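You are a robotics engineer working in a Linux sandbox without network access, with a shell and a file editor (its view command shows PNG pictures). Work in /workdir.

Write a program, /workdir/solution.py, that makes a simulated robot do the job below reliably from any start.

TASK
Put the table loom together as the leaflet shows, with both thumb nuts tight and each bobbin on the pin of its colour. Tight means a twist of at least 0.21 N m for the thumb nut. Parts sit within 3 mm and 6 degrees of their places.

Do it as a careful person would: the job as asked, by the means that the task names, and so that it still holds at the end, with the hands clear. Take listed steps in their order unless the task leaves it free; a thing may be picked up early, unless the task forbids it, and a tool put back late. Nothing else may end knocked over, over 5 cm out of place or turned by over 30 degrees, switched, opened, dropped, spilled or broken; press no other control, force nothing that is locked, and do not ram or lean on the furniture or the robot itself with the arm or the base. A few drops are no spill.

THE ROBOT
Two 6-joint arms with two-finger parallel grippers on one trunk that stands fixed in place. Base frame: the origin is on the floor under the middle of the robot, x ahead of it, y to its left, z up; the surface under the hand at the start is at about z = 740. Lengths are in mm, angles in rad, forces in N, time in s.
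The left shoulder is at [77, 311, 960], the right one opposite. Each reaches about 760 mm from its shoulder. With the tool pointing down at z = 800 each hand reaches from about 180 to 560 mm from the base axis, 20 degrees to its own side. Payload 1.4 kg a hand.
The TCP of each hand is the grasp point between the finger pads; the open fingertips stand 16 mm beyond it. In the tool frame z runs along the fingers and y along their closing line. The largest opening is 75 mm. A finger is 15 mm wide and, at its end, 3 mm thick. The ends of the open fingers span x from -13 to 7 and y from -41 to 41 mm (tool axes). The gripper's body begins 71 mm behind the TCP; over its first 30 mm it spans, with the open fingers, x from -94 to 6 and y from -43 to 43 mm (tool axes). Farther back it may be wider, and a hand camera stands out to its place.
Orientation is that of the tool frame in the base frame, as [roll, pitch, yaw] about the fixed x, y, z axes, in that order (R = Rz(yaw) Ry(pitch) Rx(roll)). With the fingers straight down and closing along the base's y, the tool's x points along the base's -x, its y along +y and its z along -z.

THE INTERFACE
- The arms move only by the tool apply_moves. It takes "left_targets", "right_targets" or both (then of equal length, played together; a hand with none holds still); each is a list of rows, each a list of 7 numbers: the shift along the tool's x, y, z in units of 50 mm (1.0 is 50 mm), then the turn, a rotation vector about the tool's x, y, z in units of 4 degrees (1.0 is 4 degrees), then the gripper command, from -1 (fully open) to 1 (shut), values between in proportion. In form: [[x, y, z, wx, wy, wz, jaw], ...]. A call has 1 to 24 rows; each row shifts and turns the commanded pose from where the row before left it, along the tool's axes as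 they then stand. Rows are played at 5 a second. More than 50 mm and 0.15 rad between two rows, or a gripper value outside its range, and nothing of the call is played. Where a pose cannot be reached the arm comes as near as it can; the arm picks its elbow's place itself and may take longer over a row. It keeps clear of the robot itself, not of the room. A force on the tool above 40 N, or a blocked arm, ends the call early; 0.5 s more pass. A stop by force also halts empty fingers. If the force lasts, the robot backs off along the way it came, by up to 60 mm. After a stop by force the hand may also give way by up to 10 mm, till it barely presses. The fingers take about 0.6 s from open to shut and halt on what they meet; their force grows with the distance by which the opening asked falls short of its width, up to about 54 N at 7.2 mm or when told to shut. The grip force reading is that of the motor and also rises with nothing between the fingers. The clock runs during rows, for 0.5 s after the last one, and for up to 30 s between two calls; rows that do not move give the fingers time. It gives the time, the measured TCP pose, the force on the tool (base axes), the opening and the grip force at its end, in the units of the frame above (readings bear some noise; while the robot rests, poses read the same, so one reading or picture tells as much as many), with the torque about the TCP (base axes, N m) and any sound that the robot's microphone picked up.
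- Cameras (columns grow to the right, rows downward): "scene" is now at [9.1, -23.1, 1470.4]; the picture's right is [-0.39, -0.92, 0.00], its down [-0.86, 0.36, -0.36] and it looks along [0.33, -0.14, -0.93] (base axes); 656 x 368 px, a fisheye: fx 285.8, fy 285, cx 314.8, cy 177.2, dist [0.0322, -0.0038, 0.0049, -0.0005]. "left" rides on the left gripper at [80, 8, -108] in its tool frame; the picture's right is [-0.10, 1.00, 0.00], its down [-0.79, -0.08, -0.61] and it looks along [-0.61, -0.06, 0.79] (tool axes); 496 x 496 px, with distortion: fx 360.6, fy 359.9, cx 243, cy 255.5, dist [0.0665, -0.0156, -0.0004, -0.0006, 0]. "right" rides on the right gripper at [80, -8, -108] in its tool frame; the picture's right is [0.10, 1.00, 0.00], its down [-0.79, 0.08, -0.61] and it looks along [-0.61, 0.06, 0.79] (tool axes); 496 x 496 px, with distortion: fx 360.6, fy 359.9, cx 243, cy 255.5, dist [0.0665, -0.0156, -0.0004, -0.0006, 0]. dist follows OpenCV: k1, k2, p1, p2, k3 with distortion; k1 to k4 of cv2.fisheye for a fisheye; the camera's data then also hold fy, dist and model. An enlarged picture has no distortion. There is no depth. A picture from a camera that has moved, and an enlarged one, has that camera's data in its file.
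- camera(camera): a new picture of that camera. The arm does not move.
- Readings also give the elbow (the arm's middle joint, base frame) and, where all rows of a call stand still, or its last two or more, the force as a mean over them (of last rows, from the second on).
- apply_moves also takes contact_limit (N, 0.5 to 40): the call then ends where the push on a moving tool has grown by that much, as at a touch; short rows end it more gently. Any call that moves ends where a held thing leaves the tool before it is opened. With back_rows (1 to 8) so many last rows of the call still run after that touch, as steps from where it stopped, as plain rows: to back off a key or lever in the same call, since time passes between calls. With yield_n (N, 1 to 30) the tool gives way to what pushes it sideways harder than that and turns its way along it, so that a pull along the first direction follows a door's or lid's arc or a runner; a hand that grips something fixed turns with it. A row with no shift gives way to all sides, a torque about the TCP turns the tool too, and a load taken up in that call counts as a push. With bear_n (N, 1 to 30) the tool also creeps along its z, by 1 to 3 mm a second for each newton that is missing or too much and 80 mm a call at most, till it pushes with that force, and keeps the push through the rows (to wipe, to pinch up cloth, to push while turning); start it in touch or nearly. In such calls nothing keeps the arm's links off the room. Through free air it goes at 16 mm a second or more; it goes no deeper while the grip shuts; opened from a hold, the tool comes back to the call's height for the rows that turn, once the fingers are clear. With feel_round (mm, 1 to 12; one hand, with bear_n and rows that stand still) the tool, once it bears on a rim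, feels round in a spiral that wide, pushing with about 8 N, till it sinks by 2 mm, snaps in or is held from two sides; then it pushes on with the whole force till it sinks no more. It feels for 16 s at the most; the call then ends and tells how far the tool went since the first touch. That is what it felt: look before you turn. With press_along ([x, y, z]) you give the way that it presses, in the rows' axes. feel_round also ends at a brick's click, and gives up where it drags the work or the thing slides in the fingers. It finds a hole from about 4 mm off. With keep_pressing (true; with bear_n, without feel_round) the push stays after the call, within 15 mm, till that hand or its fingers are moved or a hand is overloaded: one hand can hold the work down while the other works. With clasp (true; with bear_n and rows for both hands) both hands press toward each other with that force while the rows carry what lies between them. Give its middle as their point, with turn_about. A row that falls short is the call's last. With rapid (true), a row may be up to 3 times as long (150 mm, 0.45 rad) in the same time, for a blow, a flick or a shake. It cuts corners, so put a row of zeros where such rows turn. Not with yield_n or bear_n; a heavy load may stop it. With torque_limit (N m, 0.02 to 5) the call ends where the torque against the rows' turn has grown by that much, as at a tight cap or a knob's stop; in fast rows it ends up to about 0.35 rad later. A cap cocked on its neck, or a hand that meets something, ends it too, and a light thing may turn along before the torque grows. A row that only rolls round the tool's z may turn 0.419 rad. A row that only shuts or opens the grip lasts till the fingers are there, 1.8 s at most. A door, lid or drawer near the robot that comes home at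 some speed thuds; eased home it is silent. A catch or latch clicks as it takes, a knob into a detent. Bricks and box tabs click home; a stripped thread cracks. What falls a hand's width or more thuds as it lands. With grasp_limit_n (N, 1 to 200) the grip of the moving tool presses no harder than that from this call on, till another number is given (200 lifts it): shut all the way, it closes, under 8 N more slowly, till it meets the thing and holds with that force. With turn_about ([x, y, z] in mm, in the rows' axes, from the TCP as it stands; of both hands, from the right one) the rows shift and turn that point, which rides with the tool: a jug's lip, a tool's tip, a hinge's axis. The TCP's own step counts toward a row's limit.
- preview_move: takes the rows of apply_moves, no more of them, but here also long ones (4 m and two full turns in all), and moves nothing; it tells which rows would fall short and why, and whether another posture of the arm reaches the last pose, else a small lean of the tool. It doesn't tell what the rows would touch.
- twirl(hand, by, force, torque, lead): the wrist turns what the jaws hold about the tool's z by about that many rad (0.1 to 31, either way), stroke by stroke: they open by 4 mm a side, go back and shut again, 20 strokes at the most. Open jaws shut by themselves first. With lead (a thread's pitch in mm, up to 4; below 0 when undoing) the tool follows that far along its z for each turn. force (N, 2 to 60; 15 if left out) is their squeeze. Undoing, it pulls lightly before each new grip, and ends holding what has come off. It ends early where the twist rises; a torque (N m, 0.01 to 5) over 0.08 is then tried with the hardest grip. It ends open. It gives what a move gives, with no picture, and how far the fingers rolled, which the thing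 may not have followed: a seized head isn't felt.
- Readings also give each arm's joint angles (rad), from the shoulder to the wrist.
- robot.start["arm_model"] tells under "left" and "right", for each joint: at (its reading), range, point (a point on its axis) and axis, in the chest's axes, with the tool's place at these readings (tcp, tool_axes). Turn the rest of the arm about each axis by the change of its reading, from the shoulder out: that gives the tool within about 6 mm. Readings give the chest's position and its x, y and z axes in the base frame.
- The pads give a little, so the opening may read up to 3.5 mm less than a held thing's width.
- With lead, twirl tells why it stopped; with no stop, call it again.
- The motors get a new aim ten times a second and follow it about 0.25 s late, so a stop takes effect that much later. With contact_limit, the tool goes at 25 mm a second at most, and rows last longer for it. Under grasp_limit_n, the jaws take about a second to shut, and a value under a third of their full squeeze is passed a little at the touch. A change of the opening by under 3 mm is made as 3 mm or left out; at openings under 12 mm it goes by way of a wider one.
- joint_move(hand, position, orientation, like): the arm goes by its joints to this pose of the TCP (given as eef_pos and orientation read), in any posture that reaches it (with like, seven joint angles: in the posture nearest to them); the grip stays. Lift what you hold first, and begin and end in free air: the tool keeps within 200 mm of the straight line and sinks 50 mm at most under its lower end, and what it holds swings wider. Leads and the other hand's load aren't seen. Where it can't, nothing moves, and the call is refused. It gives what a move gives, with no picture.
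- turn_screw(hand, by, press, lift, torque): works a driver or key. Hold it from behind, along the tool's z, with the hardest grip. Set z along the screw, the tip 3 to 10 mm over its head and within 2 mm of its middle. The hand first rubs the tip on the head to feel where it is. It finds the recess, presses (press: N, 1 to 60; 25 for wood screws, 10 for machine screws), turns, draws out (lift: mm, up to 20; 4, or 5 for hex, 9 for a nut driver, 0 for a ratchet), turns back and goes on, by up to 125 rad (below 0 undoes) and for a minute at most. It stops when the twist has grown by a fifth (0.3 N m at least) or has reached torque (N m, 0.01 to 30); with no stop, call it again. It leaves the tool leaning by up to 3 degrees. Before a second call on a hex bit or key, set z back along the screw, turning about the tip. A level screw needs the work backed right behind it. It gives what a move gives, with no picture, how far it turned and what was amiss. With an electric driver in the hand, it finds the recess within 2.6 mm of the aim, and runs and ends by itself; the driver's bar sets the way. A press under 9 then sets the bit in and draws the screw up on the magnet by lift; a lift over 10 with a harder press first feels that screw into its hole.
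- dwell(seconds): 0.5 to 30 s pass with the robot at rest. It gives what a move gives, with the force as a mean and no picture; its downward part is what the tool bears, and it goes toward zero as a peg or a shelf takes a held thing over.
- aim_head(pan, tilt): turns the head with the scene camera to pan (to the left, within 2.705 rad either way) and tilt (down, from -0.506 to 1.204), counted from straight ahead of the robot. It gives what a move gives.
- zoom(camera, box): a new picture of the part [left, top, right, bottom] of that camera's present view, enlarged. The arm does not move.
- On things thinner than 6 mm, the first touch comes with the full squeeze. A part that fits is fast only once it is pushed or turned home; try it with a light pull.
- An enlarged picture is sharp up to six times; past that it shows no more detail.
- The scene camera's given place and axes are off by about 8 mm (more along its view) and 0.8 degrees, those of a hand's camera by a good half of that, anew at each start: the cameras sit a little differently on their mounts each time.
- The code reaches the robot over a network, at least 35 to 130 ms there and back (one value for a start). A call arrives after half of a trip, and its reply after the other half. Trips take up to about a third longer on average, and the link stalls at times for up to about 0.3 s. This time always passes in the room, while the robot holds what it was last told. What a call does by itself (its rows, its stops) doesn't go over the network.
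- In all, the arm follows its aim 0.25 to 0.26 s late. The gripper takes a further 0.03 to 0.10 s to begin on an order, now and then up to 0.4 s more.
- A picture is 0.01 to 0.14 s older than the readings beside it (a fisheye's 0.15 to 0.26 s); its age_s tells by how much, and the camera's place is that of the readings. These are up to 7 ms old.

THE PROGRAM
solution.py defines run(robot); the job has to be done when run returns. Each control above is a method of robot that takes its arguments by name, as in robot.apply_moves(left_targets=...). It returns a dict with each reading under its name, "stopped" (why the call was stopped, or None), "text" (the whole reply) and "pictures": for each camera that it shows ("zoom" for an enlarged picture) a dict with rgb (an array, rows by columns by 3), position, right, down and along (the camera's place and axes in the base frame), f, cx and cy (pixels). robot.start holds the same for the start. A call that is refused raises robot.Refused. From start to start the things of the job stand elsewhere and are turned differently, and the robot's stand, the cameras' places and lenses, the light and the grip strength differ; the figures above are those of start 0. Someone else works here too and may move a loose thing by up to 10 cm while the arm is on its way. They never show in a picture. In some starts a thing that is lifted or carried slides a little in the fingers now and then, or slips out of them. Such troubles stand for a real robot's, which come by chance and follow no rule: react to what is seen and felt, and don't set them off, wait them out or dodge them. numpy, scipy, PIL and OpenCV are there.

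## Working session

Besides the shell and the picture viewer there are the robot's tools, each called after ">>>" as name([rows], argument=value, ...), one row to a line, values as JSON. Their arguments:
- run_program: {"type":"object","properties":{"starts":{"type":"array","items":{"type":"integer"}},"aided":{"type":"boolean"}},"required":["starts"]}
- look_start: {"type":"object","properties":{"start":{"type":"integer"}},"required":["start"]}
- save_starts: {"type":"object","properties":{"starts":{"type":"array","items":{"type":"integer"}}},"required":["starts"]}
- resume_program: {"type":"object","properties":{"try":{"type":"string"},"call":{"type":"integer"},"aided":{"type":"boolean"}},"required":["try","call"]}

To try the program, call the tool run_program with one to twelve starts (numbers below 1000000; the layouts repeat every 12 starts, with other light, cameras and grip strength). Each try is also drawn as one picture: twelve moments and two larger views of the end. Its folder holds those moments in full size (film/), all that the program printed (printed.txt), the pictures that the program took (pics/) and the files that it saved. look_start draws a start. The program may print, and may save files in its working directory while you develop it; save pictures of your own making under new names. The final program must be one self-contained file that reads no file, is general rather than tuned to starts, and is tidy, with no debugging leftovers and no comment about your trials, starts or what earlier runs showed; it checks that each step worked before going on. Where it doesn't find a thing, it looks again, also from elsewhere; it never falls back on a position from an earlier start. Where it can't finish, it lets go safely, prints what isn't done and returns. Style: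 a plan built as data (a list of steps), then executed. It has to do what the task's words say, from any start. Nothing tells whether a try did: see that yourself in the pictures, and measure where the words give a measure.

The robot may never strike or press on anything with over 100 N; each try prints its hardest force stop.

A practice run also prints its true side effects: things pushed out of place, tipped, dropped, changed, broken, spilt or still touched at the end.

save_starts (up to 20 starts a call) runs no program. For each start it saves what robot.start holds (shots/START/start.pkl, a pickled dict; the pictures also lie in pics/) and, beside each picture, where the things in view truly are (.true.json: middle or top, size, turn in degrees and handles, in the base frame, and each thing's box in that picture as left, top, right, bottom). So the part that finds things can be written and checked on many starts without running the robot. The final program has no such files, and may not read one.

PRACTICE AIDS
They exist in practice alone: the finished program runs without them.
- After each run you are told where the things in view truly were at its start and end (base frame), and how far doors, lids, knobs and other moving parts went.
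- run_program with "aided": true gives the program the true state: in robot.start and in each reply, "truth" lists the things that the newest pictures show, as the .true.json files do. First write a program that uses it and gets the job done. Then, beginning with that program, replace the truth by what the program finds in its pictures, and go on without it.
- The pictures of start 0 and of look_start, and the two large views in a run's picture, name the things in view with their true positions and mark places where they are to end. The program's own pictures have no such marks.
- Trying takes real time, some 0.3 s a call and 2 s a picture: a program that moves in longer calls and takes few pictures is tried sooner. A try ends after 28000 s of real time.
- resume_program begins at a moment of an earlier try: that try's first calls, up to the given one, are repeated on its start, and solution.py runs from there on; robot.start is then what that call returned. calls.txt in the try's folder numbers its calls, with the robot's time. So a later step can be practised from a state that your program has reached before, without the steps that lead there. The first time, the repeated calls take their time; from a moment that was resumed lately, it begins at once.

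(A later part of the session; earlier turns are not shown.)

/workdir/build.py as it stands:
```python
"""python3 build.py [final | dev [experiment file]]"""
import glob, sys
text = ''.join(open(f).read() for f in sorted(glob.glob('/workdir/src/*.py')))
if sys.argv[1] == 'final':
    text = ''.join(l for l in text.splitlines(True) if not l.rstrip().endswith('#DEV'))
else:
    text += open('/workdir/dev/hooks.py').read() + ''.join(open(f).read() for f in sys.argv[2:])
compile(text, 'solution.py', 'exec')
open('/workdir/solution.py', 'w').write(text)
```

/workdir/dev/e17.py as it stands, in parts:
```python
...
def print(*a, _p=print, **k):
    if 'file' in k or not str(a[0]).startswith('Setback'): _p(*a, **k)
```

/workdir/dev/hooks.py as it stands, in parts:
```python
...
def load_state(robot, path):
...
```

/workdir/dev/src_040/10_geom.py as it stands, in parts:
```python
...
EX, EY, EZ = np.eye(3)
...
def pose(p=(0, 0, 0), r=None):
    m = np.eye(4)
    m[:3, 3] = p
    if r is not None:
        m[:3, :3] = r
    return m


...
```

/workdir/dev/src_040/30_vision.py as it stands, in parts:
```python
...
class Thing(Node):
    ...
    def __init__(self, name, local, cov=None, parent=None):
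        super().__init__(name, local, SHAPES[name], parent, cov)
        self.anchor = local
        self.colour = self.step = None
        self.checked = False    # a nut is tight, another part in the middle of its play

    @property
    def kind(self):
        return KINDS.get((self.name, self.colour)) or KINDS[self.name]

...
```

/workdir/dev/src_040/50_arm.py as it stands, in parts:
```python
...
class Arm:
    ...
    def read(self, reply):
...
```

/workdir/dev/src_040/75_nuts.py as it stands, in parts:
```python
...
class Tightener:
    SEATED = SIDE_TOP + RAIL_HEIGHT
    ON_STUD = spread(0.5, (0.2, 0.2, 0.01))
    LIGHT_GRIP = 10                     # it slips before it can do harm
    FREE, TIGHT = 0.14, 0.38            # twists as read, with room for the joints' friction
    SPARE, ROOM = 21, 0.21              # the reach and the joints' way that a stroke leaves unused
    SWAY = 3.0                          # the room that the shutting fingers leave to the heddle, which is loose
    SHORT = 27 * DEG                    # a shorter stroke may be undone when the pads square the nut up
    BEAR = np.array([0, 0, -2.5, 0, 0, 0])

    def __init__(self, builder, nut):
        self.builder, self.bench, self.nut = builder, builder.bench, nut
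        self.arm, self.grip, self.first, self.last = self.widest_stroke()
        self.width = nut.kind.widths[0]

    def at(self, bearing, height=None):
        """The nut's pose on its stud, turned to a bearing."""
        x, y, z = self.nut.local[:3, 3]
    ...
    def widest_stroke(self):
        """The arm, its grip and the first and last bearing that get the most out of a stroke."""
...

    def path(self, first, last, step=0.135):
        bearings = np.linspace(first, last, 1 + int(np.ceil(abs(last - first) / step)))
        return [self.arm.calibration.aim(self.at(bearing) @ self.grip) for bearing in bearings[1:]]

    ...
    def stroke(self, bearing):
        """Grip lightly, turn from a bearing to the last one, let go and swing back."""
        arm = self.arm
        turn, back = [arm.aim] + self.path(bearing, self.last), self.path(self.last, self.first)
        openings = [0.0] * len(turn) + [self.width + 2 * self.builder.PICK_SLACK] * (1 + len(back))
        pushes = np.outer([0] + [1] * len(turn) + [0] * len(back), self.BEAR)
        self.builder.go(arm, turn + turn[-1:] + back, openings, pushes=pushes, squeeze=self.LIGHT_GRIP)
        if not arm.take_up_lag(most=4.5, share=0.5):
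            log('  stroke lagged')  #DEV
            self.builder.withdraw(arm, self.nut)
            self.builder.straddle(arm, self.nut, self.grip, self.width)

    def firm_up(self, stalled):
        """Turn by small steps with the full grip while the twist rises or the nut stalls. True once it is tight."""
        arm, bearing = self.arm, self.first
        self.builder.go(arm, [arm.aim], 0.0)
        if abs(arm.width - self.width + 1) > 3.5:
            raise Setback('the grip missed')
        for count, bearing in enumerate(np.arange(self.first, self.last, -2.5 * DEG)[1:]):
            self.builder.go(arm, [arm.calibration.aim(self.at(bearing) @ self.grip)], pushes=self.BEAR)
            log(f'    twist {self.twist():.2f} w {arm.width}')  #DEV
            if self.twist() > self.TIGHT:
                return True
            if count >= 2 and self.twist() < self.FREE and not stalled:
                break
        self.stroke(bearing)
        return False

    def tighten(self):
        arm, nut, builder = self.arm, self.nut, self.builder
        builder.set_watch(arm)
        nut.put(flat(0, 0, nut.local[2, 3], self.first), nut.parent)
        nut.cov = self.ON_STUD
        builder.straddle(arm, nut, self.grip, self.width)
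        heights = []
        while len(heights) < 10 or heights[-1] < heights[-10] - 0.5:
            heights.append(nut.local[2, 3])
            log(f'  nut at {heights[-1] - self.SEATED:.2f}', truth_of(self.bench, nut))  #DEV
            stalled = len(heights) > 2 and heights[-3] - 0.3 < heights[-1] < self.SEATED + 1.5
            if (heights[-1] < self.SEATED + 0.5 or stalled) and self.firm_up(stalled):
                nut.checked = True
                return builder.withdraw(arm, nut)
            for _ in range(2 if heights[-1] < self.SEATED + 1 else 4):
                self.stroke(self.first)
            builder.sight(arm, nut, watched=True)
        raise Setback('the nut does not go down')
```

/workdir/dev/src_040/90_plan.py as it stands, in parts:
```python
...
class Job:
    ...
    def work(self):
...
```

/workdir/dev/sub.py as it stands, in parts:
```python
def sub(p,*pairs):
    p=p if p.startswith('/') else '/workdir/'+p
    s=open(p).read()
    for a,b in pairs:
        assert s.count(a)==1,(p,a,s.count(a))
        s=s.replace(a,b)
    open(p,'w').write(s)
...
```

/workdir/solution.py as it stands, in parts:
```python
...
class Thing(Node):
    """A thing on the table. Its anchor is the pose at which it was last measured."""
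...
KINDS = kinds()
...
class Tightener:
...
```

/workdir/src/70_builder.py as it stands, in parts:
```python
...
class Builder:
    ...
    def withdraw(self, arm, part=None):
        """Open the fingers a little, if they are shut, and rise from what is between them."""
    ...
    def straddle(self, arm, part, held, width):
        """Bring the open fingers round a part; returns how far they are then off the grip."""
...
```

>>> resume_program(try="042_start126", call=617)

```text
start 126: the program ran to its end; ended at 1071 s after 62 calls; force stops 0; side effects: none; picture: runs/044_start126/film.png
truly, at the start (base frame, mm): loom side middle [560.0, 395.0, 797.0], turned -90.0 degrees; top rail middle [560.0, 295.0, 750.0], turned -90.0 degrees; loom side middle [560.0, 345.0, 797.0], turned -90.0 degrees; top rail middle [560.0, 245.0, 750.0], turned -90.0 degrees; kilim roller middle [580.0, -235.0, 760.0], turned -91.0 degrees; warp roller middle [643.0, -236.0, 760.0], turned -91.0 degrees; slatted heddle middle [560.0, 195.0, 803.0], turned 0.0 degrees; weaving comb middle [478.0, -324.0, 790.0], turned -1.0 degrees; red bobbin middle [515.0, -266.0, 766.0], turned -91.0 degrees; blue bobbin middle [517.0, -142.0, 766.0], turned -91.0 degrees; yellow bobbin middle [516.0, -204.0, 766.0], turned -91.0 degrees; thumb nut middle [454.0, -173.0, 751.0], turned 89.0 degrees; thumb nut middle [453.0, -238.0, 751.0], turned 89.0 degrees; red frame tray middle [560.0, 295.0, 747.0], turned -90.0 degrees; orange napkin middle [619.0, -467.0, 758.0], its own corners [[628.0, -448.0, 741.0], [721.0, -492.0, 741.0], [531.0, -457.0, 780.0], [483.0, -453.0, 741.0]], 22% lying open; red yarn tray middle [550.0, -235.0, 747.0], turned -91.0 degrees
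truly, at the end (base frame, mm): loom side middle [611.0, 105.0, 801.0], turned -90.0 degrees; top rail middle [611.0, 106.0, 838.0], turned -90.0 degrees; loom side middle [610.0, -45.0, 801.0], turned -90.0 degrees; top rail middle [610.0, -45.0, 838.0], turned -91.0 degrees; kilim roller middle [551.0, 30.0, 818.0], turned -90.0 degrees; warp roller middle [670.0, 30.0, 818.0], turned -90.0 degrees; slatted heddle middle [610.0, 30.0, 807.0], turned -90.0 degrees; weaving comb middle [478.0, -324.0, 790.0], turned -1.0 degrees; red bobbin middle [515.0, -266.0, 766.0], turned -91.0 degrees; blue bobbin middle [517.0, -142.0, 766.0], turned -91.0 degrees; yellow bobbin middle [516.0, -204.0, 766.0], turned -91.0 degrees; thumb nut middle [610.0, -45.0, 851.0], turned 150.0 degrees; thumb nut middle [611.0, 105.0, 857.0], turned -164.0 degrees; loom board middle [585.0, 30.0, 766.0], turned -90.0 degrees; red frame tray middle [560.0, 295.0, 747.0], turned -90.0 degrees; loom leaflet middle [831.0, 15.0, 873.0], turned -86.0 degrees
(-6, 10, 2.5) nut 6.28 give [ -8.9   2.4 -20.7   0.7   4.    0.5]
   open along -6.1 across 0.2 up 15.6 w 46.6 grip None
   shut along -6.5 across -3.3 up 13.3 w 24.0 grip 6.9
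   FAIL in stroke 0 stopped in row 4 (left hand): the held thing left  along -8.2 across -1.7 up -1.6 w 0.0 grip 8.6
(-6, 10, 1.0) nut 6.23 give [-3.8  1.  -9.2  0.4  1.7  0.1]
   open along -6.9 across -0.9 up 14.5 w 40.0 grip None
   shut along -6.6 across -2.8 up 13.2 w 26.4 grip 7.0
   turned along -7.1 across 0.1 up 12.5 w 26.6 grip 7.6
   back along -7.9 across 2.8 up 14.5 w 40.5 grip 0.0
   FAIL in stroke 2 stopped in row 1 (left hand): the held thing left  along -10.4 across -1.9 up 10.9 w 0.0 grip 0.6
(-6, 20, 2.5) nut 6.06 give [ -8.9   2.1 -24.6   1.    4.6   0.1]
   open along -3.7 across -0.2 up 16.6 w 46.0 grip None
   shut along -3.5 across -1.8 up 15.3 w 26.2 grip 15.8
   turned along -4.3 across -0.3 up 12.7 w 26.2 grip 16.0
   back along -6.8 across 1.8 up 13.1 w 40.2 grip 0.0
   FAIL in stroke 3 stopped in row 3 (left hand): the held thing left  along -11.6 across -5.6 up 4.5 w 0.0 grip 40.6
(-6, 16, 1.2) nut 6.24 give [ -4.1   1.1 -10.    0.3   1.9   0.2]
   open along -6.1 across -0.6 up 14.5 w 46.0 grip None
   shut along -6.4 across -2.2 up 12.9 w 26.2 grip 14.3
   turned along -5.9 across -0.2 up 12.2 w 26.2 grip 14.9
   back along -7.2 across 4.1 up 15.1 w 40.4 grip 0.1
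   FAIL in stroke 4 stopped in row 1 (left hand): the held thing left  along -8.0 across -2.2 up 12.8 w 0.0 grip 40.8
(-3, 10, 2.5) nut 6.22 give [ -7.6   2.3 -18.9   0.7   3.6   0.7]
   open along -2.7 across 0.2 up 14.4 w 46.0 grip None
   shut along -2.5 across -2.8 up 14.0 w 28.3 grip 6.3
   turned along -2.2 across -0.9 up 12.3 w 28.3 grip 6.4
   back along -3.4 across 2.6 up 16.6 w 40.4 grip 0.1
   FAIL in stroke 4 stopped in row 3 (left hand): the held thing left  along -10.5 across -3.3 up 1.3 w 0.0 grip 25.5
```

```bash
cd /workdir && cp dev/final_041.py solution.py
```

```text
(no output)
```

```bash
cd /workdir && cp -r src dev/src_041 && python3 - <<'EOF'
exec(open('dev/sub.py').read())
sub('src/30_vision.py',
("""        self.checked = False    # a nut is tight, another part in the middle of its play
""","""        self.checked = False    # a nut is tight, another part in the middle of its play
        self.slips = 0          # how often the fingers have slid off a nut on its stud
"""))
sub('src/75_nuts.py',
("""    BEAR = np.array([0, 0, -2.5, 0, 0, 0])
""","""    DEEPER = 4.0                        # the most that the fingers reach beyond the planned grip
    BEAR = np.array([0, 0, -2.5, 0, 0, 0])
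"""),
("""        self.arm, self.grip, self.first, self.last = self.widest_stroke()
        self.width = nut.kind.widths[0]
""","""        self.arm, self.planned, self.first, self.last = self.widest_stroke()
        self.grip, self.bear, self.width = self.planned, self.BEAR, nut.kind.widths[0]
"""),
("""    def path(self, first, last, step=0.135):
""","""    def straddle(self):
        \"\"\"Go round the nut. The more often the fingers have slid off, the deeper they go and the less they bear.\"\"\"
        share = np.interp(self.nut.slips, (1, 3), (0, 1))
        self.grip, self.bear = self.planned @ pose(EZ * self.DEEPER * share), self.BEAR * (1 - share / 2)
        self.builder.straddle(self.arm, self.nut, self.grip, self.width)

    def path(self, first, last, step=0.135):
"""),
("[0] * len(back), self.BEAR)","[0] * len(back), self.bear)"),
("""            self.builder.withdraw(arm, self.nut)
            self.builder.straddle(arm, self.nut, self.grip, self.width)
""","""            self.builder.withdraw(arm, self.nut)
            self.straddle()
"""),
("@ self.grip)], pushes=self.BEAR)","@ self.grip)], pushes=self.bear)"),
("""        builder.straddle(arm, nut, self.grip, self.width)
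        heights = []
""","""        self.straddle()
        heights = []
"""),
("""            if (heights[-1] < self.SEATED + 0.5 or stalled) and self.firm_up(stalled):
                nut.checked = True
                return builder.withdraw(arm, nut)
            for _ in range(2 if heights[-1] < self.SEATED + 1 else 4):
                self.stroke(self.first)
""","""            try:
                if (heights[-1] < self.SEATED + 0.5 or stalled) and self.firm_up(stalled):
                    nut.checked = True
                    return builder.withdraw(arm, nut)
                for _ in range(2 if heights[-1] < self.SEATED + 1 else 4):
                    self.stroke(self.first)
            except Setback:
                if nut.checked or arm.width > self.width - 4.5:
                    raise
                print('The fingers slid off the nut; gripping it anew.')
                nut.slips += 1
                builder.withdraw(arm, nut)
                self.straddle()
"""))
EOF
cat > dev/e21.py <<'EOF'
# the job's own loop from a saved state, within a limit of real time
STATE, LIMIT = '/workdir/runs/042_start126/state_617.pkl', 1000
def experiment(R):
    s0 = R.start; job = load_state(R, STATE); b = job.bench; t0 = time.time()
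    for a in b.arms: a.read(s0)
    b.turn_head = lambda: None; b.find_mount = lambda arm: None
    _look, first = job.look_round, [True]
    job.look_round = lambda: first.pop() if first else _look()
    _play = Arm.play
    def play(self, *a, **k):
        if time.time() - t0 > LIMIT: raise SystemError('time')
        return _play(self, *a, **k)
    Arm.play = play
    _exec = Job.execute
    def execute(self, step):
        if step.get('fit') == 'yellow bobbin': raise SystemError('past the nut')
        return _exec(self, step)
    Job.execute = execute
    job.work()
EOF
grep -n "^def pose" -A6 src/10_geom.py; python3 build.py dev dev/e21.py
```

```text
44:def pose(p=(0, 0, 0), r=None):
45-    m = np.eye(4)
46-    m[:3, 3] = p
47-    if r is not None:
48-        m[:3, :3] = r
49-    return m
50-
```

>>> resume_program(try="042_start126", call=617)

```text
start 126: the program ran to its end; ended at 1391 s after 209 calls; force stops 0; side effects: loom nut1 is still touched; picture: runs/045_start126/film.png
truly, at the start (base frame, mm): loom side middle [560.0, 395.0, 797.0], turned -90.0 degrees; top rail middle [560.0, 295.0, 750.0], turned -90.0 degrees; loom side middle [560.0, 345.0, 797.0], turned -90.0 degrees; top rail middle [560.0, 245.0, 750.0], turned -90.0 degrees; kilim roller middle [580.0, -235.0, 760.0], turned -91.0 degrees; warp roller middle [643.0, -236.0, 760.0], turned -91.0 degrees; slatted heddle middle [560.0, 195.0, 803.0], turned 0.0 degrees; weaving comb middle [478.0, -324.0, 790.0], turned -1.0 degrees; red bobbin middle [515.0, -266.0, 766.0], turned -91.0 degrees; blue bobbin middle [517.0, -142.0, 766.0], turned -91.0 degrees; yellow bobbin middle [516.0, -204.0, 766.0], turned -91.0 degrees; thumb nut middle [454.0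, -173.0, 751.0], turned 89.0 degrees; thumb nut middle [453.0, -238.0, 751.0], turned 89.0 degrees; red frame tray middle [560.0, 295.0, 747.0], turned -90.0 degrees; orange napkin middle [619.0, -467.0, 758.0], its own corners [[628.0, -448.0, 741.0], [721.0, -492.0, 741.0], [531.0, -457.0, 780.0], [483.0, -453.0, 741.0]], 22% lying open; red yarn tray middle [550.0, -235.0, 747.0], turned -91.0 degrees
truly, at the end (base frame, mm): loom side middle [610.0, 105.0, 801.0], turned -90.0 degrees; top rail middle [611.0, 104.0, 838.0], turned -90.0 degrees; loom side middle [610.0, -45.0, 801.0], turned -90.0 degrees; top rail middle [610.0, -45.0, 838.0], turned -91.0 degrees; kilim roller middle [551.0, 31.0, 818.0], turned -90.0 degrees; warp roller middle [670.0, 30.0, 818.0], turned -90.0 degrees; slatted heddle middle [610.0, 30.0, 807.0], turned -90.0 degrees; weaving comb middle [478.0, -324.0, 790.0], turned -1.0 degrees; red bobbin middle [515.0, -266.0, 766.0], turned -91.0 degrees; blue bobbin middle [517.0, -142.0, 766.0], turned -91.0 degrees; yellow bobbin middle [516.0, -204.0, 766.0], turned -91.0 degrees; thumb nut middle [610.0, -45.0, 851.0], turned 151.0 degrees; thumb nut middle [610.0, 104.0, 852.0], turned -163.0 degrees; loom board middle [585.0, 30.0, 766.0], turned -90.0 degrees; red frame tray middle [560.0, 295.0, 747.0], turned -90.0 degrees; loom leaflet middle [831.0, 15.0, 873.0], turned -86.0 degrees
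The fingers slid off the nut; gripping it anew.
The fingers slid off the nut; gripping it anew.
The fingers slid off the nut; gripping it anew.
CRASH SystemError: time
```

```bash
cd /workdir && cp dev/final_041.py solution.py; grep -h "nut at\|STOPPED\|SETBACK\|twist\|lagged\|STEP\|Error\|HEARD" runs/045_start126/trace.txt | cut -c1-120
```

```text
[617    0s] STEP tighten the left nut
[622   18s]   nut at 6.52 
[623   28s]   stroke lagged
[631   55s]   STOPPED left: stopped in row 4 (left hand): the held thing left the tool; the commanded pose is now the me
[641   82s]   nut at 6.18 
[643   96s]   STOPPED left: stopped in row 5 (left hand): the held thing left the tool; the commanded pose is now the me
[653  120s]   nut at 6.08 
[656  145s]   STOPPED left: stopped in row 5 (left hand): the held thing left the tool; the commanded pose is now the me
[666  173s]   nut at 5.76 
[673  211s]   nut at 5.51 
[680  251s]   nut at 5.19 
[687  291s]   nut at 4.93 
[694  329s]   nut at 4.73 
[701  367s]   nut at 4.51 
[708  402s]   nut at 4.24 
[715  440s]   nut at 4.07 
[722  476s]   nut at 3.80 
[729  513s]   nut at 3.44 
[736  551s]   nut at 3.31 
[743  592s]   nut at 3.13 
[750  633s]   nut at 2.92 
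[757  677s]   nut at 2.60 
[764  714s]   nut at 2.39 
[771  747s]   nut at 2.12 
[772  757s]   stroke lagged
[785  802s]   nut at 1.98 
[792  844s]   nut at 1.63 
[799  881s]   nut at 1.36 
[806  918s]   nut at 1.11 
[813  951s]   nut at 0.81 
[818  972s]   nut at 0.68 
[823  994s]   nut at 0.57 
[825 1000s]     twist 0.09 w 26.2
[826 1002s]     twist 0.07 w 26.2
    if time.time() - t0 > LIMIT: raise SystemError('time')
SystemError: time
```

```bash
cd /workdir && python3 build.py final && cp solution.py dev/final_046.py && diff dev/final_041.py solution.py; echo "long lines: $(awk 'length>120' solution.py | wc -l)"; grep -n "#DEV\|truth\|open(\|pickle\| log(" solution.py; python3 - <<'EOF'
import ast, builtins, importlib.util, symtable
spec = importlib.util.spec_from_file_location('s', '/workdir/solution.py'); m = importlib.util.module_from_spec(spec); spec.loader.exec_module(m)
src = open('/workdir/solution.py').read()
def walk(t):
    for s in t.get_symbols():
        if s.is_global() and s.is_referenced() and not hasattr(m, s.get_name()) and not hasattr(builtins, s.get_name()): yield t.get_name(), s.get_name()
    for c in t.get_children(): yield from walk(c)
print('undefined names:', list(walk(symtable.symtable(src, 's', 'exec'))), '| run:', callable(m.run), '| steps:', len(m.PLAN))
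import numpy as np
g = m.KINDS['nut'].grips[5]; share = np.interp(0, (1, 3), (0, 1))
print('unchanged without slips:', np.array_equal(g, g @ m.pose(m.EZ * m.Tightener.DEEPER * share)), share, m.Thing('nut', np.eye(4)).slips)
EOF
```

```text
419a420
>         self.slips = 0          # how often the fingers have slid off a nut on its stud
2081a2083
>     DEEPER = 4.0                        # the most that the fingers reach beyond the planned grip
2086,2087c2088,2089
<         self.arm, self.grip, self.first, self.last = self.widest_stroke()
<         self.width = nut.kind.widths[0]
---
>         self.arm, self.planned, self.first, self.last = self.widest_stroke()
>         self.grip, self.bear, self.width = self.planned, self.BEAR, nut.kind.widths[0]
2117a2120,2125
>     def straddle(self):
>         """Go round the nut. The more often the fingers have slid off, the deeper they go and the less they bear."""
>         share = np.interp(self.nut.slips, (1, 3), (0, 1))
>         self.grip, self.bear = self.planned @ pose(EZ * self.DEEPER * share), self.BEAR * (1 - share / 2)
>         self.builder.straddle(self.arm, self.nut, self.grip, self.width)
> 
2132c2140
<         pushes = np.outer([0] + [1] * len(turn) + [0] * len(back), self.BEAR)
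---
>         pushes = np.outer([0] + [1] * len(turn) + [0] * len(back), self.bear)
2136c2144
<             self.builder.straddle(arm, self.nut, self.grip, self.width)
---
>             self.straddle()
2145c2153
<             self.builder.go(arm, [arm.calibration.aim(self.at(bearing) @ self.grip)], pushes=self.BEAR)
---
>             self.builder.go(arm, [arm.calibration.aim(self.at(bearing) @ self.grip)], pushes=self.bear)
2158c2166
<         builder.straddle(arm, nut, self.grip, self.width)
---
>         self.straddle()
2163,2167c2171,2183
<             if (heights[-1] < self.SEATED + 0.5 or stalled) and self.firm_up(stalled):
<                 nut.checked = True
<                 return builder.withdraw(arm, nut)
<             for _ in range(2 if heights[-1] < self.SEATED + 1 else 4):
<                 self.stroke(self.first)
---
>             try:
>                 if (heights[-1] < self.SEATED + 0.5 or stalled) and self.firm_up(stalled):
>                     nut.checked = True
>                     return builder.withdraw(arm, nut)
>                 for _ in range(2 if heights[-1] < self.SEATED + 1 else 4):
>                     self.stroke(self.first)
>             except Setback:
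>                 if nut.checked or arm.width > self.width - 4.5:
>                     raise
>                 print('The fingers slid off the nut; gripping it anew.')
>                 nut.slips += 1
>                 builder.withdraw(arm, nut)
>                 self.straddle()
long lines: 0
undefined names: [('top', 'z'), ('top', 'x')] | run: True | steps: 18
unchanged without slips: True 0.0 0
```

```bash
cd /workdir && python3 - <<'EOF'
import ast
t = ast.parse(open('solution.py').read())
for n in t.body:
    if not isinstance(n, (ast.FunctionDef, ast.ClassDef)) and any(isinstance(k, ast.Name) and k.id in 'xz' for k in ast.walk(n)):
        print(n.lineno, ast.unparse(n)[:150])
EOF
cmp solution.py dev/final_046.py && echo "final in place"
```

```text
1058 PAD_POINTS = np.array([(x, 0, z) for z in np.arange(14.0, -10, -2.5) for x in np.arange(5, 0.83 * z - 18, -2.5)])
2261 FAR_AXLE, NEAR_AXLE = (flat(FRAME_X + x, 0, SUNK + AXLE_Z, ACROSS) for x in (NOTCH_X, -NOTCH_X))
final in place
```

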